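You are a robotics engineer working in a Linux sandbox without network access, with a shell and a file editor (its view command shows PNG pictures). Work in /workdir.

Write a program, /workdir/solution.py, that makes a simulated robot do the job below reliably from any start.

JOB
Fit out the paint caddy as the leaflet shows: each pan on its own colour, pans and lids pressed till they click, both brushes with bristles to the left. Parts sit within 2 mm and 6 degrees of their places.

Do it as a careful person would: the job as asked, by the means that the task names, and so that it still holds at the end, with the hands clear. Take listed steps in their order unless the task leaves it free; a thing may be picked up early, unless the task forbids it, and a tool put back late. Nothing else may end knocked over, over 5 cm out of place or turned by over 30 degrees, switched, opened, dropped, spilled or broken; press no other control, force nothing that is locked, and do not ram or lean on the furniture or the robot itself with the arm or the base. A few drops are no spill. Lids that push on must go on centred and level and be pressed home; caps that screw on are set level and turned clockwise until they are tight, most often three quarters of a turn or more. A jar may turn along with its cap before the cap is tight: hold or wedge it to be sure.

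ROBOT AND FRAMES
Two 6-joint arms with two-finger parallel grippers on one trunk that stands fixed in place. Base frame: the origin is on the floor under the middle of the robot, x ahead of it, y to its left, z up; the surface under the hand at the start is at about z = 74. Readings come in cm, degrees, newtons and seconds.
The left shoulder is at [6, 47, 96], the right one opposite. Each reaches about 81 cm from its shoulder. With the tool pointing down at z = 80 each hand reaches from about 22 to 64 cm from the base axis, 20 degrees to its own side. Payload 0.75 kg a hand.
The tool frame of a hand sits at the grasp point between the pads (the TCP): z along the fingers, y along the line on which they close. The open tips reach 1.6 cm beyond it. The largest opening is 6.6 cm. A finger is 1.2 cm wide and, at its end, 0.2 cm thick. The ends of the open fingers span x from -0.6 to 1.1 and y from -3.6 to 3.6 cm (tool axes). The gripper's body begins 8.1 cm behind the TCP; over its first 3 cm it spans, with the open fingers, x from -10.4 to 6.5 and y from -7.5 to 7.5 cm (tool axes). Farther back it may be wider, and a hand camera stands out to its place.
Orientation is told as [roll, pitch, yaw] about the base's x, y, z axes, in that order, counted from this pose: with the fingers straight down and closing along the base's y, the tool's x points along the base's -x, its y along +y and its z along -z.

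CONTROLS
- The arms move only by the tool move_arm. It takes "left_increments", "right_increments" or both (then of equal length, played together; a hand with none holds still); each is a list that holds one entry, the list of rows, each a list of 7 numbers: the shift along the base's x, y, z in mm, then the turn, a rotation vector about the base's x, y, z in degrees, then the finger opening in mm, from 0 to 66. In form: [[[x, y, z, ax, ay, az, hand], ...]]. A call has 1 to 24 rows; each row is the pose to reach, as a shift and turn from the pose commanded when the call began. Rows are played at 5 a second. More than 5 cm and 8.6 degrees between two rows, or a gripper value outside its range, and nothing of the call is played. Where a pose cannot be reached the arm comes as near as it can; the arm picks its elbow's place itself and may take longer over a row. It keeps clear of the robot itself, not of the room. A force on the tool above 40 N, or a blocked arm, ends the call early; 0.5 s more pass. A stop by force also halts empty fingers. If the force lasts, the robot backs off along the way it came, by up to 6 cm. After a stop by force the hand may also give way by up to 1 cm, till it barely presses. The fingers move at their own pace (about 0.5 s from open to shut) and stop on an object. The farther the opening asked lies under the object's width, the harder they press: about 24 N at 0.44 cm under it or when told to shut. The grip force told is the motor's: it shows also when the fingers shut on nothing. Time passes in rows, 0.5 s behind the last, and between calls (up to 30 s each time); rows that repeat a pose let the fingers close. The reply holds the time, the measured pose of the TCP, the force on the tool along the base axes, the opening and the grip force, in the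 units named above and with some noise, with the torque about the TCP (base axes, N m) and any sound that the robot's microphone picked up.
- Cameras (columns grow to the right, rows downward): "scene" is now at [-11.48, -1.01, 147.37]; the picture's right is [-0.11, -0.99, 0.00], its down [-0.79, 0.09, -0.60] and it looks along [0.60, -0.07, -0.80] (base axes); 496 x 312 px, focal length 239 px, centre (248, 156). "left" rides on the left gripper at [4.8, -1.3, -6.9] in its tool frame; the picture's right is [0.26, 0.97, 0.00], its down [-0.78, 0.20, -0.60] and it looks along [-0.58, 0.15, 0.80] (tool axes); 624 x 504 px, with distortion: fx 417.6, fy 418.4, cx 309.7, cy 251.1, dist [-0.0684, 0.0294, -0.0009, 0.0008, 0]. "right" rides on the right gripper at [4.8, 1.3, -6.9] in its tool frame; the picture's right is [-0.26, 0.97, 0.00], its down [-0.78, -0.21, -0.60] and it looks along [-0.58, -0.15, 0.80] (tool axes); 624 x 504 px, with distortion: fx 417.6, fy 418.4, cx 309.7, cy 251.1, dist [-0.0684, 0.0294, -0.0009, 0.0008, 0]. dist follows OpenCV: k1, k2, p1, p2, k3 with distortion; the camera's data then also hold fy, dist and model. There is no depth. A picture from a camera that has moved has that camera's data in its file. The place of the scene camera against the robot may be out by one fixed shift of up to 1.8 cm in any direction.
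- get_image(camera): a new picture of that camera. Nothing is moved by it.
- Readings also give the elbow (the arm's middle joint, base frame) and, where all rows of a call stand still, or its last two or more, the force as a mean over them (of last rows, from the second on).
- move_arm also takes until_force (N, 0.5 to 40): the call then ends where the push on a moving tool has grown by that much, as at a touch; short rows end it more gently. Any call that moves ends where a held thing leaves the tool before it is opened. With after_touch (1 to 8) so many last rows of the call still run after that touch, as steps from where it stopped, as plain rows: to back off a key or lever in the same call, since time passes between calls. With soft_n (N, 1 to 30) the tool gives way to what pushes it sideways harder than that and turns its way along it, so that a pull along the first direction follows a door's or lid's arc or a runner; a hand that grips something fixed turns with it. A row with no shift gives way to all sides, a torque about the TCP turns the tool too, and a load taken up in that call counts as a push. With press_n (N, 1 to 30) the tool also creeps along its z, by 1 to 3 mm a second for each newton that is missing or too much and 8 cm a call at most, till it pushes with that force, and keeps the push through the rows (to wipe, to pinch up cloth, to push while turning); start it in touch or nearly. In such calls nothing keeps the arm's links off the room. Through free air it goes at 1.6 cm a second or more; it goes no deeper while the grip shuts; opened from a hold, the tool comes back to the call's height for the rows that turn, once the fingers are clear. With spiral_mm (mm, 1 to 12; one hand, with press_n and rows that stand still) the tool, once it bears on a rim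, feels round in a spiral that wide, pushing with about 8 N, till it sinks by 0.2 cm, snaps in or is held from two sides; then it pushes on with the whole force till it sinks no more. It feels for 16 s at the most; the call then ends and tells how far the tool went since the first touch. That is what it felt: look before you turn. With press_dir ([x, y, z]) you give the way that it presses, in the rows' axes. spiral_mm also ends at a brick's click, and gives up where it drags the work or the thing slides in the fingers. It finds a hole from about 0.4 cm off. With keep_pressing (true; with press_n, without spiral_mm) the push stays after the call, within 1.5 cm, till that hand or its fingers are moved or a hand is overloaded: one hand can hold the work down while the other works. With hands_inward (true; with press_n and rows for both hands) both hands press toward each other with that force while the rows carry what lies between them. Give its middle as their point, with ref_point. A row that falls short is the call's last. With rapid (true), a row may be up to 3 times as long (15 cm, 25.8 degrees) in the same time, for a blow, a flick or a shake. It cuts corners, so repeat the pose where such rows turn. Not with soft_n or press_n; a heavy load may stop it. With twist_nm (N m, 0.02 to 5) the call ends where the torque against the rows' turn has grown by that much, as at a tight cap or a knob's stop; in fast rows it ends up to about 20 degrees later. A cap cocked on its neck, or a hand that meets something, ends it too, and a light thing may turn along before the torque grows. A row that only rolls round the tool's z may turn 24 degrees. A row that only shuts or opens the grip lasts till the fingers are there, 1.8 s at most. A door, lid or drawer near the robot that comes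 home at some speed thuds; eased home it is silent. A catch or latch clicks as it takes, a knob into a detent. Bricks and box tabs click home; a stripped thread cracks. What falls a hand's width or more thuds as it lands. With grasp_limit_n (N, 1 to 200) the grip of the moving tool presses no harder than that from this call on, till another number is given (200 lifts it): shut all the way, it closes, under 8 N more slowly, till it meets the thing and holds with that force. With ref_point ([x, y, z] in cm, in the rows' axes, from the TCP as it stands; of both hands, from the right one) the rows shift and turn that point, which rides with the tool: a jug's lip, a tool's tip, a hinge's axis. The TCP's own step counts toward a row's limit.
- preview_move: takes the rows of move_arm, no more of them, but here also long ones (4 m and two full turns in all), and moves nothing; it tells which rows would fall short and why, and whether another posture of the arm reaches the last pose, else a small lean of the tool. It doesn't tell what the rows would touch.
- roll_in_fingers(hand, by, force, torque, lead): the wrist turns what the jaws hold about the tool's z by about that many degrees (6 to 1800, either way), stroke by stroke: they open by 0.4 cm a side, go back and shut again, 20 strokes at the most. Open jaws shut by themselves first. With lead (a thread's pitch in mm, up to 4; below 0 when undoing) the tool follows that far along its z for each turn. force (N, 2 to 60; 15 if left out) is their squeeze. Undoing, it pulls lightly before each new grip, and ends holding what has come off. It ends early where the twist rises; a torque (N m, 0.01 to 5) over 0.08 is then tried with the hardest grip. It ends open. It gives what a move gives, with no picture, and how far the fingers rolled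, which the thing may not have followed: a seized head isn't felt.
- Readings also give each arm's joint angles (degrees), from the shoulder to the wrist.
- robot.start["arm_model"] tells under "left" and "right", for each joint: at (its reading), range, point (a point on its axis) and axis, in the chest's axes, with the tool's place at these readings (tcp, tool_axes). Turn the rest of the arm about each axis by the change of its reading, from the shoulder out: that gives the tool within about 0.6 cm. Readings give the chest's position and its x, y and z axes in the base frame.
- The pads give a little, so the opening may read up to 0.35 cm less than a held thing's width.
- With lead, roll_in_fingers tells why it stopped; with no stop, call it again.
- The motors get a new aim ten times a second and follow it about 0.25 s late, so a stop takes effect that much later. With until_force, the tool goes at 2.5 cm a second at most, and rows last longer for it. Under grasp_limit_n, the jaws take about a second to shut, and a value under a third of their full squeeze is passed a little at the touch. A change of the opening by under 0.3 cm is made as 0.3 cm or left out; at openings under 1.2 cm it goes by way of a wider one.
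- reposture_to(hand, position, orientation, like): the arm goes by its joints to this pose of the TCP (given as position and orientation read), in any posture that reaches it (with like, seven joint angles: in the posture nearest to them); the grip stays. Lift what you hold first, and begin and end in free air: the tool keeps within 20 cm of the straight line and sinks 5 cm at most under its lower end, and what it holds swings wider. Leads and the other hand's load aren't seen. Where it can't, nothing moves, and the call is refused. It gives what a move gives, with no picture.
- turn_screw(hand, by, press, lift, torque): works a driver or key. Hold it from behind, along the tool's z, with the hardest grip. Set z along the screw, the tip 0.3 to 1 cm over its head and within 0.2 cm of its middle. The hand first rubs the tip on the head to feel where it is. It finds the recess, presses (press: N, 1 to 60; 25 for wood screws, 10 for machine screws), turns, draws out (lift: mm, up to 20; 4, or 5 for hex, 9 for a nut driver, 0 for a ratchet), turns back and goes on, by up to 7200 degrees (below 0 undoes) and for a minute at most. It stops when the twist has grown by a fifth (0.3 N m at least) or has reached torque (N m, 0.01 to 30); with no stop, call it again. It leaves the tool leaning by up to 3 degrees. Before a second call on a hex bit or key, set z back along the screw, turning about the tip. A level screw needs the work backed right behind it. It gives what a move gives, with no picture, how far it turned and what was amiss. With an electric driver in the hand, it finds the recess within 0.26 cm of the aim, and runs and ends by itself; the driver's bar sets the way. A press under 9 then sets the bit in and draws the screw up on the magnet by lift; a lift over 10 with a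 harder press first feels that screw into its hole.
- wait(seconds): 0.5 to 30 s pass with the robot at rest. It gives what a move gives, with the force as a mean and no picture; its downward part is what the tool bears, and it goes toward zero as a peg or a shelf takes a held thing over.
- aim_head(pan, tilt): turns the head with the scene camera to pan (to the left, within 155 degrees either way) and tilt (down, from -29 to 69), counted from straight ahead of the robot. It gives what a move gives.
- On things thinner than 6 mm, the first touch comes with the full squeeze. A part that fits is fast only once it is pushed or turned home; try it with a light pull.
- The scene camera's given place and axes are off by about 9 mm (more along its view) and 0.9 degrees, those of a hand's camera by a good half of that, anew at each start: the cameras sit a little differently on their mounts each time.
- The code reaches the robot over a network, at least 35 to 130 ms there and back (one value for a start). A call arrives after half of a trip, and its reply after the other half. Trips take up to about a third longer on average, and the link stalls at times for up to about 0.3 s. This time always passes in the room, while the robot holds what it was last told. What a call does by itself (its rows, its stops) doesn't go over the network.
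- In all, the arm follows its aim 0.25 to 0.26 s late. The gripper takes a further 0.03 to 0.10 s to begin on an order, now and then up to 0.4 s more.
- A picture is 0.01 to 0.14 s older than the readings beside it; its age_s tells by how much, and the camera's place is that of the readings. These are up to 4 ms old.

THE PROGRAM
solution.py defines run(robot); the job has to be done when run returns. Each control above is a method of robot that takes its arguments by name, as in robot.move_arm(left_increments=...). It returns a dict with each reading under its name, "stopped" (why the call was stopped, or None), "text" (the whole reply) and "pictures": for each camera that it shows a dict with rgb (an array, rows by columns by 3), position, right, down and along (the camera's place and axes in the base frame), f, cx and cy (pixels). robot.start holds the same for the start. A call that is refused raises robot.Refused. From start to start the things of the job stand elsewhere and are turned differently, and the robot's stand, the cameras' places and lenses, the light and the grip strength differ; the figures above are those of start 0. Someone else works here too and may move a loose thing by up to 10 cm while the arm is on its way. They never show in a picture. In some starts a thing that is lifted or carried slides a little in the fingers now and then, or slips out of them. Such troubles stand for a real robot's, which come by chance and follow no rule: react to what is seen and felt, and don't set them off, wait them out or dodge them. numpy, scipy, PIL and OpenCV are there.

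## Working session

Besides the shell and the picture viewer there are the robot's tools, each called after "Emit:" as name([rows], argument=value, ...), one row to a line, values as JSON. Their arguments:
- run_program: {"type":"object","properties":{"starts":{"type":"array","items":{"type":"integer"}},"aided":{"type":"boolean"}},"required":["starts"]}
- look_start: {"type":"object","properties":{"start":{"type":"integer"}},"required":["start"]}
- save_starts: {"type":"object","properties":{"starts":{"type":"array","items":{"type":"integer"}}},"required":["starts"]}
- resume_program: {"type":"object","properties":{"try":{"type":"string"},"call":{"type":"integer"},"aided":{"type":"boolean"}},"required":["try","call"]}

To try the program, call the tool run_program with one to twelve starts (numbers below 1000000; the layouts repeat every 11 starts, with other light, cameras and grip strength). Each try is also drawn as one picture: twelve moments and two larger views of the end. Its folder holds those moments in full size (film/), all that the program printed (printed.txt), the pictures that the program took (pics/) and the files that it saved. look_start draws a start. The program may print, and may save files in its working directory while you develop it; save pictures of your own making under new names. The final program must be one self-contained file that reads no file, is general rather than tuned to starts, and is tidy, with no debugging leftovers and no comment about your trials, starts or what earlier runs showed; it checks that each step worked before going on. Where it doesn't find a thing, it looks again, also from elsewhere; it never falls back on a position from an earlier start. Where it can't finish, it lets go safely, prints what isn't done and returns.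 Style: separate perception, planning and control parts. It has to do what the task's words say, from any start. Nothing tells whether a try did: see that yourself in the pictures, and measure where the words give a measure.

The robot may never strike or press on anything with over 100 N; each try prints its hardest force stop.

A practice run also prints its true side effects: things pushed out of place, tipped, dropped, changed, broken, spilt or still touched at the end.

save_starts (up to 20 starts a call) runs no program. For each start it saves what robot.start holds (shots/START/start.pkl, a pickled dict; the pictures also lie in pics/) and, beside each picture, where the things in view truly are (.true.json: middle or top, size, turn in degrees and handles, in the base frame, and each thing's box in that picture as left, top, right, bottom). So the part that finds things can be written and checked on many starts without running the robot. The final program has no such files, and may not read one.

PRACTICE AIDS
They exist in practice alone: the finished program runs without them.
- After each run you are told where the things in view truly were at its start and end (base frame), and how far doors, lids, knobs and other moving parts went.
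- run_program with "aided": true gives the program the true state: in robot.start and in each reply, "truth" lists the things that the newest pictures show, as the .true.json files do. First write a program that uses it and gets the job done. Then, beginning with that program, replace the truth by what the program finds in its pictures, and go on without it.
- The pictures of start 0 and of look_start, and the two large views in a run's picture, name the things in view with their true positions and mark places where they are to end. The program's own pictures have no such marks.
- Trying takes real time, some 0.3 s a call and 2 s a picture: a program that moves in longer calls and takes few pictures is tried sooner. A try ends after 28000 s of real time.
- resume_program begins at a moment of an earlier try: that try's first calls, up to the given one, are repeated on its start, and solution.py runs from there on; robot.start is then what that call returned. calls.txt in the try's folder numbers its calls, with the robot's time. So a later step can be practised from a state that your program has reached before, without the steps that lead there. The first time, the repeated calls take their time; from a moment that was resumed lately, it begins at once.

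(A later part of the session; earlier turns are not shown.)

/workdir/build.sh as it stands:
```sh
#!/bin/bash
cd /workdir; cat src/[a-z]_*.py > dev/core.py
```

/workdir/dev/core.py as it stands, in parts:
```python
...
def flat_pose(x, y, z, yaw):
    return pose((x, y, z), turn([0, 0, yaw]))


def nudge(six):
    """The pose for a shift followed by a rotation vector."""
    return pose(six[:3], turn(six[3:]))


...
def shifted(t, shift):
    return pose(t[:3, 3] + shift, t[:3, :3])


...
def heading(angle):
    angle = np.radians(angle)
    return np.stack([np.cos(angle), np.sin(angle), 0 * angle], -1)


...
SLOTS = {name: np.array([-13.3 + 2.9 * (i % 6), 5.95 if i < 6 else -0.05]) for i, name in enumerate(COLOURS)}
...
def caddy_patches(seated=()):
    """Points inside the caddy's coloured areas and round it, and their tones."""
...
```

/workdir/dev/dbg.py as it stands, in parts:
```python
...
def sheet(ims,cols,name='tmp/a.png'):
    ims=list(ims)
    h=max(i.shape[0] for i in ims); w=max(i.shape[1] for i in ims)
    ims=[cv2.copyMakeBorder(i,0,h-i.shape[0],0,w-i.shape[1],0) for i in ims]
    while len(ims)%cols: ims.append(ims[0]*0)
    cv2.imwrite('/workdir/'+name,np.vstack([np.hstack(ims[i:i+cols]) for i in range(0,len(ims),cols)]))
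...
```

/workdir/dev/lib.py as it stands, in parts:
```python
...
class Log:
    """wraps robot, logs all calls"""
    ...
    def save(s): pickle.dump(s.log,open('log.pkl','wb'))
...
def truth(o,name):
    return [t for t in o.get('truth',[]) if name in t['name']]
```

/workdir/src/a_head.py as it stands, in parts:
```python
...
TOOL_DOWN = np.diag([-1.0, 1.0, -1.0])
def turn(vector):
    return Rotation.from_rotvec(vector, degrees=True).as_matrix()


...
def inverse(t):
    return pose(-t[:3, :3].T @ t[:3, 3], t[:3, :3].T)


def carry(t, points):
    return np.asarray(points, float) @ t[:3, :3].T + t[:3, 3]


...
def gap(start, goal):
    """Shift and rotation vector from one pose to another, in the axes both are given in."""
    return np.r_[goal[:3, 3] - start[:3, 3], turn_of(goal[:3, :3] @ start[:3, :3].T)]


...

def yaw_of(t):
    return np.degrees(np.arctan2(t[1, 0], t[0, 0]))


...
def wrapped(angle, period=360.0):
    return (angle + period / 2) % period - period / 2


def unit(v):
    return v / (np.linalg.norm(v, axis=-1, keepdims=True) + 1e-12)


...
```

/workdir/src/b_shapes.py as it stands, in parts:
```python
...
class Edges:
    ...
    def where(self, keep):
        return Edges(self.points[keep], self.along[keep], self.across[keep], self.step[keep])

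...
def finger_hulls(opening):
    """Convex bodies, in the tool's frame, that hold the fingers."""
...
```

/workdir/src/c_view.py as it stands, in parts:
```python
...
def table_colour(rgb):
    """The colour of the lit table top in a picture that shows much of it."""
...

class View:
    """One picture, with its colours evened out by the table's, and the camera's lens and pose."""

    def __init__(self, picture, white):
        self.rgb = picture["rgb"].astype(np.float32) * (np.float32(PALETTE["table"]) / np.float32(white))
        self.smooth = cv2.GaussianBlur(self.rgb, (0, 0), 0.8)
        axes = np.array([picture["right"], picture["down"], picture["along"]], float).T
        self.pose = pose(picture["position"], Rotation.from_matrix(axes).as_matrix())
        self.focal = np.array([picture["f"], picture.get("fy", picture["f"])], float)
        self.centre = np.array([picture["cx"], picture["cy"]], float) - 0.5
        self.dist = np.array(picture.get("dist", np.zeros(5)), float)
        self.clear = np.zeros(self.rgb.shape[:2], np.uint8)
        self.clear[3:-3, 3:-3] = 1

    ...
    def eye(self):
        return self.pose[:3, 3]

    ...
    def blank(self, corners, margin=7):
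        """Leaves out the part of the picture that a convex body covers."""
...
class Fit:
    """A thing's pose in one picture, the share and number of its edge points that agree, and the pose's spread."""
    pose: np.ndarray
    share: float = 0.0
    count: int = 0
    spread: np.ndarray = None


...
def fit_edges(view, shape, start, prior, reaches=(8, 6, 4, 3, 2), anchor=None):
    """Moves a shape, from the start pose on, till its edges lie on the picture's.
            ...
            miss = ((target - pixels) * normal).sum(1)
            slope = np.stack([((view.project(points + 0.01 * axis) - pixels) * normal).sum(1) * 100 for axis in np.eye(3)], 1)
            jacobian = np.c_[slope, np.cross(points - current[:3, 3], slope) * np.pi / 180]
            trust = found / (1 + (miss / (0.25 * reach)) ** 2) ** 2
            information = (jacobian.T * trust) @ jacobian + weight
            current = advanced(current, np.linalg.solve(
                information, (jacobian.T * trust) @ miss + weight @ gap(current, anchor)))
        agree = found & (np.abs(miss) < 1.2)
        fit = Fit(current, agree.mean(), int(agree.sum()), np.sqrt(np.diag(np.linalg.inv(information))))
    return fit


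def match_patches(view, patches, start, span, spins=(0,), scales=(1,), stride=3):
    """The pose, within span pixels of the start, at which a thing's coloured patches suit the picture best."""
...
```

```bash
cd /workdir && cat solution.py && cat tmp/an5.py tmp/an6.py && cat tmp/calib.py && ls runs/*/ && ls shots/0 shots/0/pics && cat shots/0/pics/000_scene.true.json | head -80
```

```text
import sys; sys.path.insert(0,'/workdir/dev')
from lib import *
np.set_printoptions(suppress=True,linewidth=250)
def run(robot):
    robot=Log(robot)
    L=Arm2(robot,'left'); A=Arm2(robot,'right'); A.quiet=L.quiet=True
    rng=np.random.default_rng(2)
    try:
        # hand shape
        L.to([36,11,96],rpy([0,0,-90])); A.to([36,-16,92],rv([0,0,90])@rv([0,-65,0])@R0); A.pic()
        L.to([36,11,96],rpy([0,0,0])); A.pic()
        L.to([36,11,96],rpy([0,0,0]),g=0,hold=2); A.pic()
        A.to([30,-35,100],rpy([0,0,0]))
        L.to([30,22,84],rpy([0,0,-30]))
        for g in (66,40,20,0): L.to(g=g,hold=3); L.pic()
        L.to([28,10,88],g=66)
        for arm,sy in((L,47),(A,-47)):
            n=0
            while n<22:
                tgt=np.array([rng.uniform(30,46),rng.uniform(-9,1),75.6]); az=np.degrees(np.arctan2(tgt[1]-sy,tgt[0]-6))
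                yaw=az+rng.uniform(-110,110); tilt=rng.uniform(-10,30)
                R=Rz(az)@rv([rng.uniform(-10,10),-tilt,0])@Rz(yaw-az)@R0
                p=tgt-R@np.array([-.58,0,.8])*rng.uniform(6,22)+R@[1.5,0,0]
                if p[2]<81.5: continue
                q,e=arm.kin.ik(p,R,arm.qr)
                if e>1e-3 or q[2]<24 or abs(q[5])>165 or q[4]<15: continue
                arm.to(p,R,step=3); arm.pic(); n+=1
            arm.to(arm.pos+[0,0,4]); arm.to([28,sy*.7,98],rpy([0,0,0]))
    finally: robot.save()
import sys,time; sys.path.insert(0,'/workdir/dev')
from dbg import *
log=pickle.load(open('runs/008_start9/log.pkl','rb'))
W={s:table_colour(log[0][2]['pictures'][s]['rgb']) for s in('left','right')}; print(W)
T0=flat_pose(43.9,-6.1,75.6,5); out=[]; ims=[]; k=0
for n,kw,o in log[1:]:
    if n=='move_arm': last=o
    if n=='get_image':
        k+=1
        if k<=7: continue
        s=kw['camera']; v=View(o['pictures'][s],W[s]); tp=toolpose(last,s)
        for h in finger_hulls(last[s+'_grip_width']): v.blank(carry(tp,h),22)
        t=time.time()
        T,sc=match_patches(v,caddy_patches(),T0,70,(-4,0,4),(.93,1,1.07)); t1=time.time()-t
        f=fit_edges(v,caddy_edges,T,[2,2,2,5,5,5],(12,9,7,5,4,3,2))
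        true=T0@inverse(f.pose)@v.pose
        print(k,s,round(sc),f.count,round(f.share,2),gap(v.pose,true),np.array(last[s+'_joint angles'])[[0,1,3,4,5,6]],(inverse(tp)@v.pose)[:3,3],round(t1,2),round(time.time()-t,2))
        out.append((s,last,v.pose,true,f)); ims.append(draw(v,caddy_edges,f.pose,1))
pickle.dump(out,open('tmp/poses9.pkl','wb'))
sheet([ims[i] for i in (0,3,7,12,25,33)],3)
import sys,time; sys.path.insert(0,'/workdir/dev')
from dbg import *
from lib import Kin
log=pickle.load(open('runs/008_start9/log.pkl','rb'))
out=pickle.load(open('tmp/poses9.pkl','rb'))
for side in('left','right'):
    K=Kin(log[0][2],side); D=[]; qp=None
    for s,o,read,true,f in out:
        if s!=side: continue
        tp=toolpose(o,s); q=K.ik(tp[:3,3],tp[:3,:3],np.array(o[s+'_joint angles'])[[0,1,3,4,5,6]])[0]
        sg=np.sign(q-qp) if qp is not None else q*0; qp=q
        if f.share>.7: D.append((q,inverse(tp)@read,true,sg))
    print(side,'cam in tool',np.mean([d[1][:3,3] for d in D],0),np.std([d[1][:3,3] for d in D],0),np.std([turn_of(inverse(D[0][1])@d[1]) for d in D],0))
    M0=D[0][1]
    def grav(q):
        p,R,J=K.fk(q,True); z=R[:,2]
        # levers: height derivative of tool com, wrist and elbow
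        Jc=J[:3]*180/np.pi+np.cross(J[3:].T,-z*11).T
        return Jc[2]/50
    def res(v,use):
        r=[]
        for q,M,true,sg in D:
            g=grav(q); dq=v[:6]+use[0]*v[18:24]*g+use[1]*v[24:30]*sg+use[2]*v[30:36]*np.tanh(g*200)
            T=nudge(v[12:18])@pose(*K.fk(q+dq))@(M if use[3] else M0)@nudge(v[6:12])
            e=gap(T,true); e[:3]=gap(T@inverse(M0),true@inverse(M0))[:3]; r.append(e*[10,10,10,3,3,3])
        return np.r_[np.ravel(r),v[:6]/3,v[6:9]/.5,v[9:12]/.5,v[12:15]/.1,v[15:17]/.02,v[17]/.3,v[18:]/3]
    for use in((0,0,0,1),(1,0,0,1),(1,0,0,0),(1,1,0,1),(1,0,1,1),(1,1,1,1)):
        r=least_squares(res,np.zeros(36),args=(use,)); e=r.fun[:6*len(D)].reshape(-1,6)/[1,1,1,3,3,3]
        print(use,'rms',e.std(0),'\n   off',r.x[:6],'mount',r.x[6:12],'base',r.x[12:18],'\n   grav',r.x[18:24],'dir',r.x[24:30],'gsign',r.x[30:36])
import sys; sys.path.insert(0,'/workdir/dev')
from lib import *; from vis import *
from scipy.optimize import least_squares
from scipy.ndimage import map_coordinates, gaussian_filter
np.set_printoptions(precision=3,suppress=True,linewidth=200)
log=pickle.load(open('runs/004_start0/log.pkl','rb'))
cams=[Cam(list(o['pictures'].values())[0]) for n,kw,o in log if n=='get_image']
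PAL=dict(white=(225,200,175),yellow=(225,170,25),orange=(230,115,30),red=(190,25,30),pink=(225,115,125),purple=(80,30,100),blue=(45,70,150),teal=(45,140,125),green=(70,135,45),gold=(190,145,55),brown=(110,62,40),black=(35,33,30))
WOOD=(150,90,55); WALL=(80,45,25); FLOOR=(170,160,140); TABLE=(215,190,145)
lg=lambda c: np.log(np.array(c,float)+20)
names=list(PAL)
M=dict(x0=-13.3,px=2.95,y1=5.8,y2=-0.05,sw=2.1,sl=3.3,d=0.5,lw=1.7,ll=2.9,th=1.6,wx0=6.5,wx1=12.2,wy0=5.2,wy1=-2.0,wr=2.05,wd=0.5)
keys=list(M)
def slot(m,i): return np.array([m['x0']+(i%6)*m['px'],m['y1'] if i<6 else m['y2']])
SIDES=[np.array(v,float) for v in((1,0),(-1,0),(0,1),(0,-1))]
def model(m):
    P=[];N=[];K=[]
    def rect(c,hw,hl,z,kind,i,n,frac):
        for s in SIDES:
            t=np.array([-s[1],s[0]]); h=np.array([hw,hl])
            for u in np.linspace(-frac,frac,n if s[0] else max(2,int(n*hw/hl))):
                P.append([*(c+s*h+t*h*u),z]); N.append([*s,0]); K.append((kind,i))
    for i in range(12):
        c=slot(m,i)
        for kind,hw,hl,z,fr in((0,m['lw']/2,m['ll']/2,-m['d'],0.6),(1,m['sw']/2,m['sl']/2,-m['d'],0.8),(2,m['sw']/2,m['sl']/2,0,0.8)):
            for s in SIDES:
                t=np.array([-s[1],s[0]]); h=np.array([hw,hl])
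                for u in np.linspace(-fr,fr,6 if s[0] else 4):
                    P.append([*(c+s*h+t*h*u),z]); N.append([*s,0]); K.append((kind,i))
    for kind,z in((3,0),(4,-m['th'])):
        for s in SIDES:
            t=np.array([-s[1],s[0]]); h=np.array([15.6,9.25])
            for u in np.linspace(-.97,.97,40):
                P.append([*(s*h+t*h*u),z]); N.append([*s,0]); K.append((kind,0))
    for j,c in enumerate([(m['wx0'],m['wy0']),(m['wx1'],m['wy0']),(m['wx0'],m['wy1']),(m['wx1'],m['wy1'])]):
        for kind,z in((5,0),(6,-m['wd'])):
            for a in np.arange(0,360,10):
                n=np.array([np.cos(np.radians(a)),np.sin(np.radians(a))]); P.append([*(c+n*m['wr']),z]); N.append([*n,0]); K.append((kind,j))
    return np.array(P),np.array(N),np.array(K)
def toc(x,P): return P@Rot.from_rotvec(x[:3]).as_matrix().T+x[3:]
def measure(cam,x,m,L):
    P,N,K=model(m); Rm=Rot.from_rotvec(x[:3]).as_matrix(); C=-Rm.T@x[3:]
    facing=np.einsum('ij,ij->i',C-P,N)/(C[2]-P[:,2])   # >0 camera on outer side
    D=np.zeros((len(P),3)); ok=np.ones(len(P),bool)
    for j,(k,i) in enumerate(K):
        if k in(0,1):
            q=P[j]+(C-P[j])*(-P[j,2])/(C[2]-P[j,2]); r=np.abs(q[:2]-slot(m,i))-[m['sw']/2,m['sl']/2]
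            ok[j]=r.max()<(-0.1 if k==0 else -0.08) and not(i==0 and k==0)
            D[j]=lg(FLOOR)-lg(PAL[names[i]]) if k==0 else lg(WALL)-lg(FLOOR)
        elif k==2:
            if facing[j]>0.02: ok[j]=facing[j]*m['d']<0.12; D[j]=lg(WOOD)-lg(FLOOR)
            else: ok[j]=facing[j]<-0.3; D[j]=lg(WOOD)-lg(WALL)
        elif k==3: ok[j]=facing[j]<-0.02; D[j]=lg(TABLE)-lg(WOOD)
        elif k==4: ok[j]=facing[j]>0.1; D[j]=lg(TABLE)-lg(WALL)
        elif k==5: ok[j]=facing[j]<-0.2; D[j]=lg(WOOD)-lg(WALL)
        elif k==6: ok[j]=facing[j]<-0.2; D[j]=lg(WALL)-lg(WOOD)
    T=np.cross([0,0,1],N)
    uv=cam.pix(toc(x,P)); t=cam.pix(toc(x,P+0.01*T))-uv; o=cam.pix(toc(x,P+0.01*N))-uv
    n=np.c_[t[:,1],-t[:,0]]; n/=np.linalg.norm(n,axis=1)[:,None]; n*=np.sign((n*o).sum(1))[:,None]
    ok&=(uv[:,0]>8)&(uv[:,0]<615)&(uv[:,1]>8)&(uv[:,1]<495)
    im=np.log(cv2.GaussianBlur(cam.rgb.astype(np.float32),(0,0),0.7)+20)
    s=np.arange(-L-1,L+1.01,0.5); S=(uv[:,None]+s[None,:,None]*n[:,None]).astype(np.float32)
    pr=cv2.remap(np.exp(im),S[...,0],S[...,1],cv2.INTER_LINEAR)
    d=np.linalg.norm(D,axis=1); U=D/d[:,None]
    pj=(pr*U[:,None]).sum(2)/pr.mean((1,2))[:,None]
    g=pj[:,4:]-pj[:,:-4]; ss=s[2:-2]; k=np.clip(g.argmax(1),1,len(ss)-2); r=np.arange(len(P))
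    a,b,c=g[r,k-1],g[r,k],g[r,k+1]; off=ss[k]+0.25*np.clip((a-c)/(a-2*b+c-1e-9),-1,1)
    ok&=(b>0.2*d)&(b>=a)&(b>=c)
    dark=cv2.dilate(cam.finger,np.ones((9,9),np.uint8)); ui=np.clip(uv.round().astype(int),0,[623,503]); ok&=dark[ui[:,1],ui[:,0]]==0
    return np.where(ok)[0],(uv+off[:,None]*n)[ok],n[ok]
for side,grp in(('l',cams[:8]),('r',cams[8:])):
    mx=np.max([c.rgb.max(2) for c in grp],0); f=cv2.morphologyEx((mx<95).astype(np.uint8),cv2.MORPH_OPEN,np.ones((3,3)))
    for c in grp: c.finger=f
Rw=Rz(-95); tw=np.array([47.9,-3.4,75.6]); xs=[]
for c in cams:
    im=lg(cv2.GaussianBlur(c.rgb,(0,0),1.5)); ch=im-im.mean(2,keepdims=True); O=[];I=[]
    for i in (1,2,3,4,5,6,7,8,9):
        p=lg(PAL[names[i]]); p-=p.mean()
        dd=np.stack([np.linalg.norm(ch-(lg(v)-lg(v).mean()),axis=2) for v in list(PAL.values())+[WOOD,FLOOR,TABLE]],-1) if i==1 else dd
        mk=((dd.argmin(2)==i)&(dd.min(2)<0.25)).astype(np.uint8); mk=cv2.morphologyEx(mk,cv2.MORPH_OPEN,np.ones((5,5)))
        nn,lab,st,ce=cv2.connectedComponentsWithStats(mk); e=c.project(Rw@np.r_[slot(M,i),-.5]+tw)
        js=[j for j in range(1,nn) if st[j,4]>500 and np.linalg.norm(ce[j]-e)<70 and st[j,0]>0 and st[j,1]>0]
        if js: j=max(js,key=lambda j:st[j,4]); O.append(np.r_[slot(M,i),-.5]); I.append(ce[j])
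    x0=np.r_[Rot.from_matrix(c.R.T@Rw).as_rotvec(),c.R.T@(tw-c.C)]; c.x0=x0
    if len(O)<4: xs.append(None); continue
    x=least_squares(lambda x:np.r_[(c.pix(toc(x,np.array(O)))-I).ravel()/2,(x-x0)[:3]/0.05],x0,loss='soft_l1').x
    for L in(8,6,5,4,3):
        idx,u,n=measure(c,x,M,L); P=model(M)[0][idx]
        x=least_squares(lambda x:((c.pix(toc(x,P))-u)*n).sum(1),x,loss='cauchy',f_scale=L/3).x
    xs.append(x)
use=[i for i,x in enumerate(xs) if x is not None]
for L in(6,5,4,3,2,2):
    ms=[measure(cams[i],xs[i],M,L) for i in use]
    def res(v):
        P=model(dict(zip(keys,v)))[0]
        return np.concatenate([((cams[i].pix(toc(v[len(keys)+6*k:][:6],P[m[0]]))-m[1])*m[2]).sum(1) for k,(i,m) in enumerate(zip(use,ms))])
    r=least_squares(res,np.r_[list(M.values()),np.concatenate([xs[i] for i in use])],loss='cauchy',f_scale=L/4,max_nfev=8)
    M=dict(zip(keys,r.x))
    for k,i in enumerate(use): xs[i]=r.x[len(keys)+6*k:][:6]
    print(L,len(r.fun),np.median(np.abs(r.fun)),{k:round(float(v),3) for k,v in M.items()})
out=[]
for k,i in enumerate(use):
    c=cams[i]; x=xs[i]; Rc=Rw@Rot.from_rotvec(x[:3]).as_matrix().T; C=np.array([47.9,-3.4,74+M['th']])-Rc@x[3:]
    print(i,len(ms[k][0]),'true-read pos',C-c.C,'rot',Rot.from_matrix(Rc@c.R.T).as_rotvec(degrees=True))
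    im=cv2.resize(c.rgb,None,fx=1.5,fy=1.5)[:,:,::-1].copy()
    for p in c.pix(toc(x,model(M)[0][ms[k][0]])): cv2.circle(im,tuple(((p+.5)*1.5-.5).round().astype(int)),1,(0,255,0),-1)
    out.append(im)
pickle.dump((M,xs),open('tmp/calib.pkl','wb'))
cv2.imwrite('tmp/a.png',np.hstack([out[2],out[-4]]))
runs/002_start1/:
pics

runs/003_start0/:
calls.txt
film
film.png
pics
printed.txt
solution.py

runs/004_start0/:
calls.txt
film
film.png
log.pkl
pics
printed.txt
solution.py

runs/005_start0/:
calls.txt
film
film.png
log.pkl
pics
printed.txt
solution.py

runs/006_start0/:
calls.txt
film
film.png
log.pkl
pics
printed.txt
solution.py

runs/008_start9/:
calls.txt
film
film.png
log.pkl
pics
printed.txt
solution.py
shots/0:
pics
start.pkl

shots/0/pics:
000_left.json
000_left.png
000_left.true.json
000_right.json
000_right.png
000_right.true.json
000_scene.json
000_scene.png
000_scene.true.json
{"time_s": 0.0, "things": [{"name": "paint caddy", "centre": [47.9, -3.4, 75.6], "size": [31.2, 18.5, 3.2], "yaw": -95.0, "tilt": 0, "foot_top_z": [74.0, 77.1], "box": [194, 130, 280, 172]}, {"name": "steel water cup", "centre": [47.0, -39.5, 75.8], "size": [4.0, 4.0, 3.6], "yaw": -2.0, "tilt": 0, "foot_top_z": [74.0, 77.6], "box": [323, 135, 335, 148]}, {"name": "china mixing dish", "centre": [48.0, -33.5, 74.9], "size": [4.0, 4.0, 1.8], "yaw": 165.0, "tilt": 0, "foot_top_z": [74.0, 75.8], "box": [307, 137, 318, 148]}, {"name": "pocket brush", "centre": [70.2, -23.7, 76.0], "size": [1.2, 1.2, 15.0], "yaw": -178.0, "tilt": 90, "foot_top_z": [75.4, 76.6]}, {"name": "steel water cup", "centre": [48.1, -24.9, 75.8], "size": [4.0, 4.0, 3.6], "yaw": 90.0, "tilt": 0, "foot_top_z": [74.0, 77.6], "box": [286, 136, 297, 150]}, {"name": "china mixing dish", "centre": [53.0, -48.3, 74.9], "size": [4.0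, 4.0, 1.8], "yaw": 135.0, "tilt": 0, "foot_top_z": [74.0, 75.8], "box": [339, 125, 350, 135]}, {"name": "pocket brush", "centre": [74.5, -23.5, 76.0], "size": [1.2, 1.2, 15.0], "yaw": -178.0, "tilt": 90, "foot_top_z": [75.4, 76.6]}, {"name": "white paint pan", "centre": [46.8, 34.5, 74.8], "size": [2.0, 3.2, 1.6], "yaw": -165.0, "tilt": 0, "foot_top_z": [74.0, 75.5], "box": [132, 157, 142, 166]}, {"name": "yellow paint pan", "centre": [34.7, 33.8, 74.8], "size": [2.0, 3.2, 1.6], "yaw": 124.0, "tilt": 0, "foot_top_z": [74.0, 75.5], "box": [128, 184, 138, 195]}, {"name": "orange paint pan", "centre": [55.4, 21.3, 74.8], "size": [2.0, 3.2, 1.6], "yaw": -80.0, "tilt": 0, "foot_top_z": [74.0, 75.5], "box": [171, 137, 177, 146]}, {"name": "red paint pan", "centre": [47.8, 18.9, 74.8], "size": [2.0, 3.2, 1.6], "yaw": 125.0, "tilt": 0, "foot_top_z": [74.0, 75.5], "box": [174, 151, 184, 160]}, {"name": "pink paint pan", "centre": [48.4, 43.7, 74.8], "size": [2.0, 3.2, 1.6], "yaw": -109.0, "tilt": 0, "foot_top_z": [74.0, 75.5], "box": [107, 156, 118, 165]}, {"name": "purple paint pan", "centre": [37.7, 25.8, 74.8], "size": [2.0, 3.2, 1.6], "yaw": 96.0, "tilt": 0, "foot_top_z": [74.0, 75.5], "box": [154, 175, 161, 185]}, {"name": "blue paint pan", "centre": [63.0, 24.0, 74.8], "size": [2.0, 3.2, 1.6], "yaw": -102.0, "tilt": 0, "foot_top_z": [74.0, 75.5]}, {"name": "teal paint pan", "centre": [54.1, 37.1, 74.8], "size": [2.0, 3.2, 1.6], "yaw": 131.0, "tilt": 0, "foot_top_z": [74.0, 75.5], "box": [128, 143, 138, 152]}, {"name": "green paint pan", "centre": [40.9, 20.0, 74.8], "size": [2.0, 3.2, 1.6], "yaw": -86.0, "tilt": 0, "foot_top_z": [74.0, 75.5], "box": [171, 166, 178, 176]}]}
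```

View /workdir/start0/pics/000_scene.png

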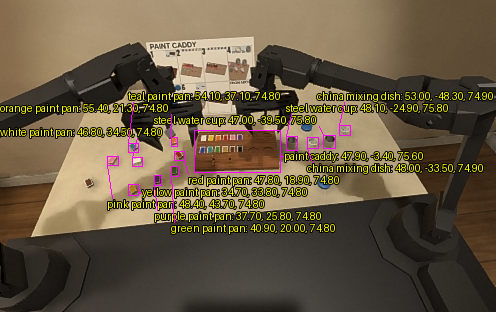

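```bash
cd /workdir && python3 - <<'E'
import pickle
log=pickle.load(open('runs/008_start9/log.pkl','rb'))
s=log[0][2]
print(s['arm_model']['left'])
p=s['pictures']['left']
print({k:v for k,v in p.items() if k!='rgb'})
print(log[1][2]['text'])
print([k for k in log[1][2]])
for t in s['truth']: print(t)
E
cat tmp/an4.py; head -30 runs/006_start0/printed.txt | cut -c1-220
```

```text
{'at': [50.86, 10.75, 0.0, 74.68, 0.03, 95.43, 50.62], 'range': [[-175.0, 175.0], [-104.0, 70.0], [0.0, 0.0], [2.0, 178.0], [-175.0, 175.0], [-105.0, 126.0], [-175.0, 175.0]], 'point': [[6.0, 47.0, -4.81], [6.0, 47.0, 0.0], [6.0, 47.0, 0.0], [13.23, 38.12, 28.36], [25.81, 22.66, 29.95], [32.1, 14.93, 30.75], [32.0, 15.05, 20.28]], 'axis': [[0.0, 0.0, -1.0], [0.7756, 0.6312, 0.0], [0.0, 0.0, 0.0], [0.7756, 0.6312, 0.0], [-0.6292, 0.7732, -0.0796], [0.7756, 0.6312, -0.0004], [0.0099, -0.0115, 0.9999]], 'slides': [False, False, False, False, False, False, False], 'tcp': [31.91, 15.15, 10.78], 'tool_axes': [[-1.0, 0.0033, 0.0091], [0.0034, 0.9999, 0.0114], [-0.0091, 0.0115, -0.9999]]}
{'position': array([ 27.17,  13.91, 113.76]), 'right': array([-0.2535,  0.9673,  0.0136]), 'down': array([0.7819, 0.1966, 0.5916]), 'along': array([ 0.5695,  0.1605, -0.8061]), 'f': 417.6, 'cx': 309.7, 'cy': 251.1, 'fy': 418.4, 'dist': array([-0.0684,  0.0294, -0.0009,  0.0008,  0.    ]), 'model': 'radial', 'age_s': 0.038}
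t: 4.1
left_position: [35.79, 11.08, 95.64]
left_orientation: [-1.9, 0.1, -89.7]
left_wrist_force: [-6.1, 7.4, -0.6]
left_ft_torque: [0.24, 0.14, 0.01]
left_grip_width: 6.6
left_grasp_force: 0.1
left_joint angles: [49.7, 23.9, 0.0, 76.4, 1.3, 81.0, -40.2]
left_elbow: [17.39, 33.59, 120.99]
right_position: [26.81, -10.7, 106.59]
right_orientation: [-0.8, 0.4, 0.3]
right_wrist_force: [0.9, 1.1, 1.5]
right_ft_torque: [-0.04, 0.02, -0.02]
right_grip_width: 6.6
right_grasp_force: 0.1
right_joint angles: [60.2, 12.4, 0.0, 72.7, 0.0, 95.8, 59.8]
right_elbow: [12.08, -36.4, 123.99]
left joints allow a turn about the tool's z of: [130.0, -210.0]
chest position: [0.01, -0.0, 95.99]
chest axes: [[1.0, 0.0, 0.0], [0.0, 1.0, 0.0], [0.0, 0.0, 1.0]]
head pan, tilt: [-5.3, 58.5]
['stopped', 'text', 't', 'left_position', 'left_orientation', 'left_wrist_force', 'left_ft_torque', 'left_grip_width', 'left_grasp_force', 'left_joint angles', 'left_elbow', 'right_position', 'right_orientation', 'right_wrist_force', 'right_ft_torque', 'right_grip_width', 'right_grasp_force', 'right_joint angles', 'right_elbow', "left joints allow a turn about the tool's z of", 'chest position', 'chest axes', 'head pan, tilt', 'truth', 'pictures', 'cmd', 'aim']
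{'name': 'paint caddy', 'centre': [43.9, -6.1, 75.6], 'size': [31.2, 18.5, 3.2], 'yaw': 5.0, 'tilt': 0, 'foot_top_z': [74.0, 77.1]}
{'name': 'steel water cup', 'centre': [41.8, -47.2, 75.8], 'size': [4.0, 4.0, 3.6], 'yaw': -104.0, 'tilt': 0, 'foot_top_z': [74.0, 77.6]}
{'name': 'china mixing dish', 'centre': [34.3, -41.7, 74.9], 'size': [4.0, 4.0, 1.8], 'yaw': 108.0, 'tilt': 0, 'foot_top_z': [74.0, 75.8]}
{'name': 'pocket brush', 'centre': [64.4, -33.0, 76.0], 'size': [1.2, 1.2, 15.0], 'yaw': 156.0, 'tilt': 90, 'foot_top_z': [75.4, 76.6]}
{'name': 'steel water cup', 'centre': [51.6, -33.1, 75.8], 'size': [4.0, 4.0, 3.6], 'yaw': -165.0, 'tilt': 0, 'foot_top_z': [74.0, 77.6]}
{'name': 'china mixing dish', 'centre': [31.5, -28.7, 74.9], 'size': [4.0, 4.0, 1.8], 'yaw': -88.0, 'tilt': 0, 'foot_top_z': [74.0, 75.8]}
{'name': 'pocket brush', 'centre': [68.5, -34.7, 76.0], 'size': [1.2, 1.2, 15.0], 'yaw': 156.0, 'tilt': 90, 'foot_top_z': [75.4, 76.6]}
{'name': 'white paint pan', 'centre': [45.9, 39.9, 74.8], 'size': [2.0, 3.2, 1.6], 'yaw': 176.0, 'tilt': 0, 'foot_top_z': [74.0, 75.5]}
{'name': 'yellow paint pan', 'centre': [29.8, 27.1, 74.8], 'size': [2.0, 3.2, 1.6], 'yaw': -109.0, 'tilt': 0, 'foot_top_z': [74.0, 75.5]}
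{'name': 'orange paint pan', 'centre': [55.6, 22.0, 74.8], 'size': [2.0, 3.2, 1.6], 'yaw': 152.0, 'tilt': 0, 'foot_top_z': [74.0, 75.5]}
{'name': 'red paint pan', 'centre': [43.7, 9.3, 74.8], 'size': [2.0, 3.2, 1.6], 'yaw': 23.0, 'tilt': 0, 'foot_top_z': [74.0, 75.5]}
{'name': 'pink paint pan', 'centre': [52.6, 40.2, 74.8], 'size': [2.0, 3.2, 1.6], 'yaw': -37.0, 'tilt': 0, 'foot_top_z': [74.0, 75.5]}
{'name': 'purple paint pan', 'centre': [49.2, 15.7, 74.8], 'size': [2.0, 3.2, 1.6], 'yaw': 163.0, 'tilt': 0, 'foot_top_z': [74.0, 75.5]}
{'name': 'blue paint pan', 'centre': [40.2, 16.8, 74.8], 'size': [2.0, 3.2, 1.6], 'yaw': 0.0, 'tilt': 0, 'foot_top_z': [74.0, 75.5]}
{'name': 'teal paint pan', 'centre': [66.6, 32.6, 74.8], 'size': [2.0, 3.2, 1.6], 'yaw': 106.0, 'tilt': 0, 'foot_top_z': [74.0, 75.5]}
{'name': 'green paint pan', 'centre': [43.4, 27.2, 74.8], 'size': [2.0, 3.2, 1.6], 'yaw': 5.0, 'tilt': 0, 'foot_top_z': [74.0, 75.5]}
import sys; sys.path.insert(0,'/workdir/dev')
from lib import *
import cv2
np.set_printoptions(precision=2,suppress=True,linewidth=200)
log=pickle.load(open('runs/006_start0/log.pkl','rb'))
K=Kin(log[0][2],'right')
i0=[i for i,l in enumerate(log) if l[0]=='get_image'][0]
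QC=[];QR=[];QJ=[]
for n,kw,o in log[i0+1:]:
    _,p,R=o['cmd']; q=np.array(o['right_joint angles'])[[0,1,3,4,5,6]]
    QC.append(K.ik(p,R,q)[0]); QR.append(K.ik(np.array(o['right_position']),rpy(o['right_orientation']),q)[0]); QJ.append(q)
QC,QR,QJ=map(np.array,(QC,QR,QJ))
im=np.full((1260,1600,3),255,np.uint8)
for j in range(6):
    m=QC[:,j].mean(); sc=190/np.ptp(QC[:,j])
    for A,col in((QC,(0,0,0)),(QR-(QR-QC).mean(0),(0,0,255)),(QJ-(QJ-QC).mean(0),(255,100,0))):
        pts=np.c_[np.arange(len(A))*15+10,105+210*j-(A[:,j]-m)*sc].astype(np.int32)
        cv2.polylines(im,[pts],False,col,1,cv2.LINE_AA)
        for p in pts: cv2.circle(im,tuple(p),2,col,-1)
    cv2.putText(im,f'{np.ptp(QC[:,j]):.2f}',(5,20+210*j),0,.6,(0,100,0))
cv2.imwrite('tmp/a.png',im)
[{'name': 'paint caddy', 'centre': [40.7, -2.4, 75.6], 'size': [31.2, 18.5, 3.2], 'yaw': -115.0, 'tilt': 0, 'foot_top_z': [74.0, 77.1]}]
```

```bash
cd /workdir && cat > src/f_arm.py <<'E'
# ======================================================================================
# Control: the arms
# ======================================================================================

JOINTS = [0, 1, 3, 4, 5, 6]
PLAY = np.array([0.15, 0.85, 0.5, 0.2, 0.2, 0.17])      # how far friction lets each joint trail its command
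ROWS_PER_CALL = 22


class Trouble(Exception):
    """A step could not be done."""


class Chain:
    """An arm's six joints: from their angles to the tool's pose and back."""

    def __init__(self, start, side):
        model = start["arm_model"][side]
        chest = pose(start["chest position"], np.array(start["chest axes"]).T)
        self.zero = np.array(model["at"])[JOINTS]
        self.limits = np.array(model["range"])[JOINTS]
        self.points = carry(chest, np.array(model["point"])[JOINTS])
        self.axes = unit(np.array(model["axis"])[JOINTS] @ chest[:3, :3].T)
        self.tool = chest @ pose(model["tcp"], np.array(model["tool_axes"]).T)
        self.tool[:3, :3] = Rotation.from_matrix(self.tool[:3, :3]).as_matrix()
        self.shoulder = self.points[1]

    def links(self, angles):
        turns = turn(self.axes * (angles - self.zero)[:, None])
        links = [np.eye(4)]
        for rotation, point in zip(turns, self.points):
            links.append(links[-1] @ pose(point - rotation @ point, rotation))
        return np.array(links)

    def forward(self, angles):
        return self.links(angles)[-1] @ self.tool

    def motion(self, angles):
        """The tool's pose, and its shift and turn for a degree of each joint."""
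        links = self.links(angles)
        tool = links[-1] @ self.tool
        axes = np.einsum("nij,nj->ni", links[:-1, :3, :3], self.axes)
        points = np.einsum("nij,nj->ni", links[:-1, :3, :3], self.points) + links[:-1, :3, 3]
        return tool, np.c_[np.cross(axes, tool[:3, 3] - points) * np.pi / 180, axes].T

    def solve(self, goal, seed):
        """The angles nearest to the seed that give this pose, or None."""
        angles = np.array(seed, float)
        for _ in range(50):
            tool, jacobian = self.motion(angles)
            miss = gap(tool, goal)
            if np.abs(miss).max() < 1e-4:
                return angles
            step = np.linalg.solve(jacobian.T @ jacobian + 1e-5 * np.eye(6), jacobian.T @ miss)
            angles += step * min(1.0, 25 / np.abs(step).max())
        return None

    def posture(self, goal):
        """The angles, elbow up and clear of the joints' ends, for a pose with the fingers pointing downward."""
        wrist = goal[:3, 3] - 20 * goal[:3, 2] - self.shoulder
        if not 18 < np.linalg.norm(wrist) < 59.9:
            return None
        bearing = np.degrees(np.arctan2(wrist[1], wrist[0]))
        angles = self.solve(goal, [-bearing, 30, 80, 0, 70, wrapped(yaw_of(goal[:3, :3] @ TOOL_DOWN) - bearing)])
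        if angles is None:
            return None
        angles = wrapped(angles)
        inside = (angles > self.limits[:, 0] + 5) & (angles < self.limits[:, 1] - 5)
        return angles if inside.all() and angles[2] > 22 and angles[4] > 12 else None


class Arm:
    """Moves one arm and takes its camera's pictures. Poses are true ones, as far as the arm is calibrated."""

    def __init__(self, robot, side):
        self.robot, self.side = robot, side
        self.chain = Chain(robot.start, side)
        self.offsets = np.zeros(6)
        self.lead = np.zeros(6)
        self.opening = 6.6
        self.take_reading(robot.start)
        picture = robot.start["pictures"][side]
        self.white = table_colour(picture["rgb"])
        self.read_mount = inverse(self.chain.forward(self.read_angles)) @ camera_pose(picture)
        self.mount = self.read_mount

    def take_reading(self, reply):
        self.reply = reply
        rotation = Rotation.from_euler("xyz", reply[self.side + "_orientation"], degrees=True).as_matrix() @ TOOL_DOWN
        rough = np.array(reply[self.side + "_joint angles"])[JOINTS]
        exact = self.chain.solve(pose(reply[self.side + "_position"], rotation), rough)
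        self.read_angles = rough if exact is None else exact
        self.width = reply[self.side + "_grip_width"]

    @property
    def angles(self):
        return self.read_angles + self.offsets

    @property
    def pose(self):
        return self.chain.forward(self.angles)

    def reaches(self, goal):
        return self.chain.posture(goal) is not None

    def look(self):
        picture = self.robot.get_image(camera=self.side)["pictures"][self.side]
        view = View(picture, self.white)
        angles = self.chain.solve(view.pose @ inverse(self.read_mount), self.read_angles)
        view.read_angles = self.read_angles if angles is None else angles
        view.tool = self.chain.forward(view.read_angles + self.offsets)
        view.pose = view.tool @ self.mount
        for hull in finger_hulls(self.width):
            view.blank(carry(view.tool, hull), self.finger_margin)
        return view

    finger_margin = 22

    def path_to(self, goal, stride):
        """Joint angles along a straight line to the goal, with the tool turning as its joints allow."""
        start, last = self.pose, self.chain.posture(goal)
        if last is None:
            raise Trouble(f"the {self.side} arm cannot reach {goal[:3, 3].round(1)}")
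        share = np.linspace(0, 1, 13)
        turns = [self.chain.forward(self.angles + (last - self.angles) * s) for s in share]
        swing = max(np.linalg.norm(gap(a, b)[3:]) for a, b in zip(turns, turns[1:])) * 12
        count = int(np.ceil(max(np.linalg.norm(gap(start, goal)[:3]) / stride, swing / 6, 1)))
        path = []
        for s in np.arange(1, count + 1) / count:
            plain = self.angles + (last - self.angles) * s
            straight = pose(start[:3, 3] + (goal[:3, 3] - start[:3, 3]) * s, self.chain.forward(plain)[:3, :3])
            exact = self.chain.solve(straight, plain)
            path.append(plain if exact is None else exact)
        return path

    def follow(self, path, opening=None, rest=0, **options):
        """Plays the joint angles; each command leads its joint by the play that friction takes up."""
        self.opening = self.opening if opening is None else opening
        for first in range(0, len(path), ROWS_PER_CALL):
            part = path[first:first + ROWS_PER_CALL]
            before = self.angles
            origin = self.chain.forward(before - self.offsets + self.lead)
            rows = []
            for angles in part:
                self.lead = np.where(np.abs(angles - before) > 0.02 / len(part), np.sign(angles - before) * PLAY, self.lead)
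                rows.append(gap(origin, self.chain.forward(angles - self.offsets + self.lead)))
                before = angles
            reply = self.play(rows + rows[-1:] * min(rest, 2), **options)
            if reply["stopped"]:
                break
        return self.reply

    def move(self, goal, opening=None, stride=3.0, **options):
        return self.follow(self.path_to(goal, stride), opening, **options)

    def play(self, steps, **options):
        rows = [[float(v) for v in (*step[:3] * 10, *step[3:], self.opening * 10)] for step in np.asarray(steps, float)]
        self.take_reading(self.robot.move_arm(**{self.side + "_increments": [rows]}, **options))
        return self.reply

    def set_opening(self, opening, **options):
        self.opening = opening
        return self.play(np.zeros((3, 6)), **options)


E
python3 - <<'E'
import re
p='/workdir/src/c_view.py'; s=open(p).read()
s=s.replace('''class View:
''','''def camera_pose(picture):
    axes = np.array([picture["right"], picture["down"], picture["along"]], float).T
    return pose(picture["position"], Rotation.from_matrix(axes).as_matrix())


class View:
''').replace('''        axes = np.array([picture["right"], picture["down"], picture["along"]], float).T
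        self.pose = pose(picture["position"], Rotation.from_matrix(axes).as_matrix())
''','''        self.pose = camera_pose(picture)
''')
open(p,'w').write(s)
p='/workdir/src/a_head.py'; s=open(p).read()
s=s.replace('''def yaw_of(t):''','''def hand_pose(position, yaw, lean=(0, 0, 0)):
    """The tool pointing down with its camera behind it as seen along the yaw, then turned by the lean."""
    return pose(position, turn(lean) @ turn([0, 0, yaw]) @ TOOL_DOWN)


def yaw_of(t):''')
open(p,'w').write(s)
E
./build.sh; python3 - <<'E'
import sys; sys.path.insert(0,'/workdir/dev')
from dbg import *
import time
log=pickle.load(open('/workdir/runs/008_start9/log.pkl','rb'))
for side in ('left','right'):
    c=Chain(log[0][2],side); print(c.axes,c.zero,c.limits.T)
    for yaw in (0,60,-120,150):
        t=time.time(); print(c.posture(hand_pose((40,0,78),yaw)),time.time()-t)
E
```

```text
[[ 0.    0.   -1.  ]
 [ 0.78  0.63  0.  ]
 [ 0.78  0.63  0.  ]
 [-0.63  0.77 -0.08]
 [ 0.78  0.63 -0.  ]
 [ 0.01 -0.01  1.  ]] [50.86 10.75 74.68  0.03 95.43 50.62] [[-175. -104.    2. -175. -105. -175.]
 [ 175.   70.  178.  175.  126.  175.]]
[54.11 60.31 44.56  0.04 75.15 54.05] 0.0011043548583984375
[ 54.12  60.27  44.65   0.05  75.06 114.06] 0.0006482601165771484
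[ 54.14  60.35  44.48  -0.04  75.18 -65.9 ] 0.0006215572357177734
[  54.14   60.28   44.61   -0.01   75.05 -155.9 ] 0.0005764961242675781
[[ 0.    0.    1.  ]
 [-0.87  0.5   0.  ]
 [-0.87  0.5   0.  ]
 [ 0.5   0.86  0.09]
 [-0.87  0.5   0.  ]
 [-0.01 -0.01 -1.  ]] [60.17 12.41 72.69  0.04 95.79 59.83] [[-175. -104.    2. -175. -105. -175.]
 [ 175.   70.  178.  175.  126.  175.]]
[54.12 60.31 44.56  0.04 75.15 54.07] 0.001386404037475586
[54.12 60.33 44.52  0.   75.2  -5.92] 0.0013709068298339844
None 0.0013256072998046875
[ 54.13  60.32  44.54  -0.04  75.14 -95.89] 0.0014147758483886719
```

```bash
cd /workdir && python3 - <<'E'
p='/workdir/src/f_arm.py'; s=open(p).read()
s=s.replace('''        angles = self.solve(goal, [-bearing, 30, 80, 0, 70, wrapped(yaw_of(goal[:3, :3] @ TOOL_DOWN) - bearing)])
''','''        way = np.sign(self.axes[0, 2])
        roll = wrapped(bearing - yaw_of(goal[:3, :3] @ TOOL_DOWN))
        angles = self.solve(goal, [way * bearing, 30, 80, 0, 70, way * roll])
''')
open(p,'w').write(s)
p='/workdir/src/c_view.py'; s=open(p).read()
s=s.replace("np.sqrt(np.diag(np.linalg.inv(information))))","np.linalg.inv(information))")
s=s.replace("and the pose's spread.","and the pose's covariance.").replace("    spread: np.ndarray = None","    covariance: np.ndarray = None")
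open(p,'w').write(s)
E
cat > dev/xp.py <<'E'
"""experiment helpers"""
import sys; sys.path.insert(0,'/workdir/dev')
from core import *
import pickle
from lib import Log, truth
np.set_printoptions(precision=2,suppress=True,linewidth=220)
def extra(o): return [x for x in o['text'].split('\n') if not x.startswith(('t:','left_','right_','chest','head','left joints','right joints'))]
def calibrate(arm,sights,caddy):
    def res(v):
        r=[]; C=flat_pose(caddy[0,3]+v[12],caddy[1,3]+v[13],75.6,yaw_of(caddy)+v[14]); M=arm.read_mount@nudge(v[6:12])
        for q,rel in sights:
            e=gap(arm.chain.forward(q+v[:6]),C@inverse(rel)@inverse(M)); r.append(e*[25,25,25,10,10,10])
        return np.r_[np.ravel(r),v[:6]/2.5,v[6:9]/.7,v[9:12]/.6,v[12:15]/[.05,.05,.4]]
    r=least_squares(res,np.zeros(15),loss='soft_l1',f_scale=1.5); v=r.x
    arm.offsets=v[:6]; arm.mount=arm.read_mount@nudge(v[6:12])
    print('calib',arm.side,len(sights),v,np.abs(r.fun[:-15].reshape(-1,6)).mean(0)/[2.5,2.5,2.5,10,10,10])
    return flat_pose(caddy[0,3]+v[12],caddy[1,3]+v[13],75.6,yaw_of(caddy)+v[14])
def view_poses(arm,caddy,n,seed=0):
    rng=np.random.default_rng(seed); out=[]
    while len(out)<n:
        tgt=carry(caddy,[rng.uniform(-11,0),rng.uniform(0,6),0]); d=tgt-arm.chain.shoulder; az=np.degrees(np.arctan2(d[1],d[0]))
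        T=hand_pose((0,0,0),az+rng.uniform(-110,110),turn([0,0,az])@[rng.uniform(-10,10),-rng.uniform(-10,30),0])
        T[:3,3]=tgt-T[:3,:3]@np.array([-.58,0,.8])*rng.uniform(6,22)+T[:3,:3]@[1.5,0,0]
        if T[2,3]>82 and arm.reaches(T): out.append(T)
    return sorted(out,key=lambda T:arm.chain.posture(T)[5])
def quick_calib(arm,caddy,n=10):
    sights=[]
    for T in view_poses(arm,caddy,n):
        arm.move(T); v=arm.look()
        S,sc=match_patches(v,caddy_patches(),caddy,70,(-4,0,4),(.93,1,1.07))
        f=fit_edges(v,caddy_edges,S,[2,2,2,5,5,5],(12,9,7,5,4,3,2))
        if f.share>.7: sights.append((v.read_angles,inverse(v.pose)@f.pose))
    return calibrate(arm,sights,caddy)
def tpose(t,z=None): return flat_pose(t['centre'][0],t['centre'][1],t['foot_top_z'][0] if z is None else z,t['yaw'])
def settle(arm,T,n=2,tol=.1,**kw):
    arm.move(T,**kw)
    for i in range(n):
        if np.linalg.norm(gap(arm.pose,T)[:3])<tol: break
        arm.move(T)
    return gap(arm.pose,T)
E
cat > solution.py <<'E'
import sys; sys.path.insert(0,'/workdir/dev')
from xp import *
def run(robot):
    robot=Log(robot)
    try:
        L=Arm(robot,'left'); A=Arm(robot,'right')
        A.move(hand_pose((28,-35,100),0))
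        C=tpose(truth(robot.start,'caddy')[0],75.6)
        C=quick_calib(L,C,12)
        pickle.dump((L.offsets,L.mount,C),open('cal.pkl','wb'))
        L.move(shifted(L.pose,[0,0,4]))
        for name in ('white','yellow','red','blue','pink'):
            P=tpose(truth(robot.start,name)[0]); yaw=wrapped(yaw_of(P),180)
            for dy,back,h in ((50,4,6),(-40,2,4),(0,0,3)):
                L.move(hand_pose(P[:3,3]+[0,0,2.3+h]-back*heading(yaw+dy),yaw+dy),5.0); L.look()
        name='white'
        P=tpose(truth(robot.start,name)[0]); yaw=wrapped(yaw_of(P),180)
        G=hand_pose(P[:3,3]+[0,0,2.3],yaw)
        print(settle(L,shifted(G,[0,0,2])));L.look()
        print(settle(L,G));L.look()
        o=L.set_opening(0); print(o['left_grip_width'],o['left_grasp_force'],extra(o)); o=L.look()
        L.move(shifted(G,[0,0,6])); L.look()
        S=C@flat_pose(*SLOTS[name],-.5,0); G=hand_pose(S[:3,3]+[0,0,2.3],yaw_of(S)-180)
        L.move(shifted(G,[0,0,6])); L.look()
        print(settle(L,shifted(G,[0,0,1.2])));L.look(); print(truth(robot.log[-1][2],name))
    finally: robot.save()
E
./build.sh
```

```text
(no output)
```

Emit:
run_program(starts=[9], aided=true)

```text
start 9: the program ran to its end; ended at 97 s after 75 calls; force stops 0; side effects: pc white is still touched; picture: runs/009_start9/film.png
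truly, at the start (base frame, cm): paint caddy middle [43.9, -6.1, 75.6], turned 5.0 degrees; steel water cup middle [41.8, -47.2, 75.8], turned -104.0 degrees; china mixing dish middle [34.3, -41.7, 74.9], turned 108.0 degrees; pocket brush middle [64.4, -33.0, 76.0], turned 156.0 degrees; steel water cup middle [51.6, -33.1, 75.8], turned -165.0 degrees; china mixing dish middle [31.5, -28.7, 74.9], turned -88.0 degrees; pocket brush middle [68.5, -34.7, 76.0], turned 156.0 degrees; white paint pan middle [45.9, 39.9, 74.8], turned 176.0 degrees; yellow paint pan middle [29.8, 27.1, 74.8], turned -109.0 degrees; orange paint pan middle [55.6, 22.0, 74.8], turned 152.0 degrees; red paint pan middle [43.7, 9.3, 74.8], turned 23.0 degrees; pink paint pan middle [52.6, 40.2, 74.8], turned -37.0 degrees; purple paint pan middle [49.2, 15.7, 74.8], turned 163.0 degrees; blue paint pan middle [40.2, 16.8, 74.8], turned 0.0 degrees; teal paint pan middle [66.6, 32.6, 74.8], turned 106.0 degrees; green paint pan middle [43.4, 27.2, 74.8], turned 5.0 degrees
truly, at the end (base frame, cm): paint caddy middle [43.9, -6.1, 75.6], turned 5.0 degrees; steel water cup middle [41.8, -47.2, 75.8], turned -104.0 degrees; china mixing dish middle [34.3, -41.7, 74.9], turned 108.0 degrees; pocket brush middle [64.4, -33.0, 76.0], turned 156.0 degrees; steel water cup middle [51.6, -33.1, 75.8], turned -165.0 degrees; china mixing dish middle [31.5, -28.7, 74.9], turned -88.0 degrees; pocket brush middle [68.5, -34.7, 76.0], turned 156.0 degrees; white paint pan middle [29.4, -1.5, 77.0], turned 5.0 degrees; yellow paint pan middle [29.8, 27.1, 74.8], turned -109.0 degrees; orange paint pan middle [55.6, 22.0, 74.8], turned 152.0 degrees; blue paint pan middle [40.2, 16.8, 74.8], turned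 0.0 degrees; teal paint pan middle [66.6, 32.6, 74.8], turned 106.0 degrees; green paint pan middle [43.4, 27.2, 74.8], turned 5.0 degrees; gold paint pan middle [62.1, 18.8, 74.8], turned -154.0 degrees; black paint pan middle [39.7, 33.4, 74.8], turned -42.0 degrees; water cup lid middle [29.4, -21.8, 74.6], turned 80.0 degrees
calib left 12 [ 1.32  0.16  0.04 -2.1  -1.97 -0.24 -0.22  0.44  0.37  0.2  -0.26 -0.16  0.09 -0.24 -0.35] [0.14 0.19 0.26 0.02 0.02 0.05]
[-0.23  0.02 -0.23  0.01  0.22  0.4 ]
[ 0.12 -0.03 -0.04 -0.17  0.33  0.4 ]
3.07 33.5 []
[ 0.02  0.08  0.05  0.04  0.04 -0.06]
[{'name': 'white paint pan', 'centre': [29.4, -1.5, 77.0], 'size': [2.0, 3.2, 1.6], 'yaw': 5.0, 'tilt': 1, 'foot_top_z': [76.2, 77.8]}]
```

```bash
cd /workdir && tail -22 runs/009_start9/calls.txt | cut -c1-150; python3 - <<'E'
import sys; sys.path.insert(0,'/workdir/dev')
from dbg import *
log=pickle.load(open('/workdir/runs/009_start9/log.pkl','rb'))
pics=[o['pictures']['left']['rgb'][:,:,::-1] for n,k,o in log if n=='get_image']
print(len(pics))
sheet([pics[i] for i in (12,15,18,20,27,28,29,31,32)],3)
E
```

```text
54 77.0 s move_arm
55 77.1 s get_image
56 79.1 s move_arm
57 79.2 s get_image
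58 81.0 s move_arm
59 81.8 s move_arm
60 82.6 s move_arm
61 82.7 s get_image
62 83.5 s move_arm
63 84.5 s move_arm
64 85.3 s move_arm
65 85.4 s get_image
66 86.8 s move_arm
67 86.9 s get_image
68 87.9 s move_arm
69 88.0 s get_image
70 93.0 s move_arm
71 95.0 s move_arm
72 95.1 s get_image
73 96.1 s move_arm
74 96.9 s move_arm
75 97.0 s get_image
33
```

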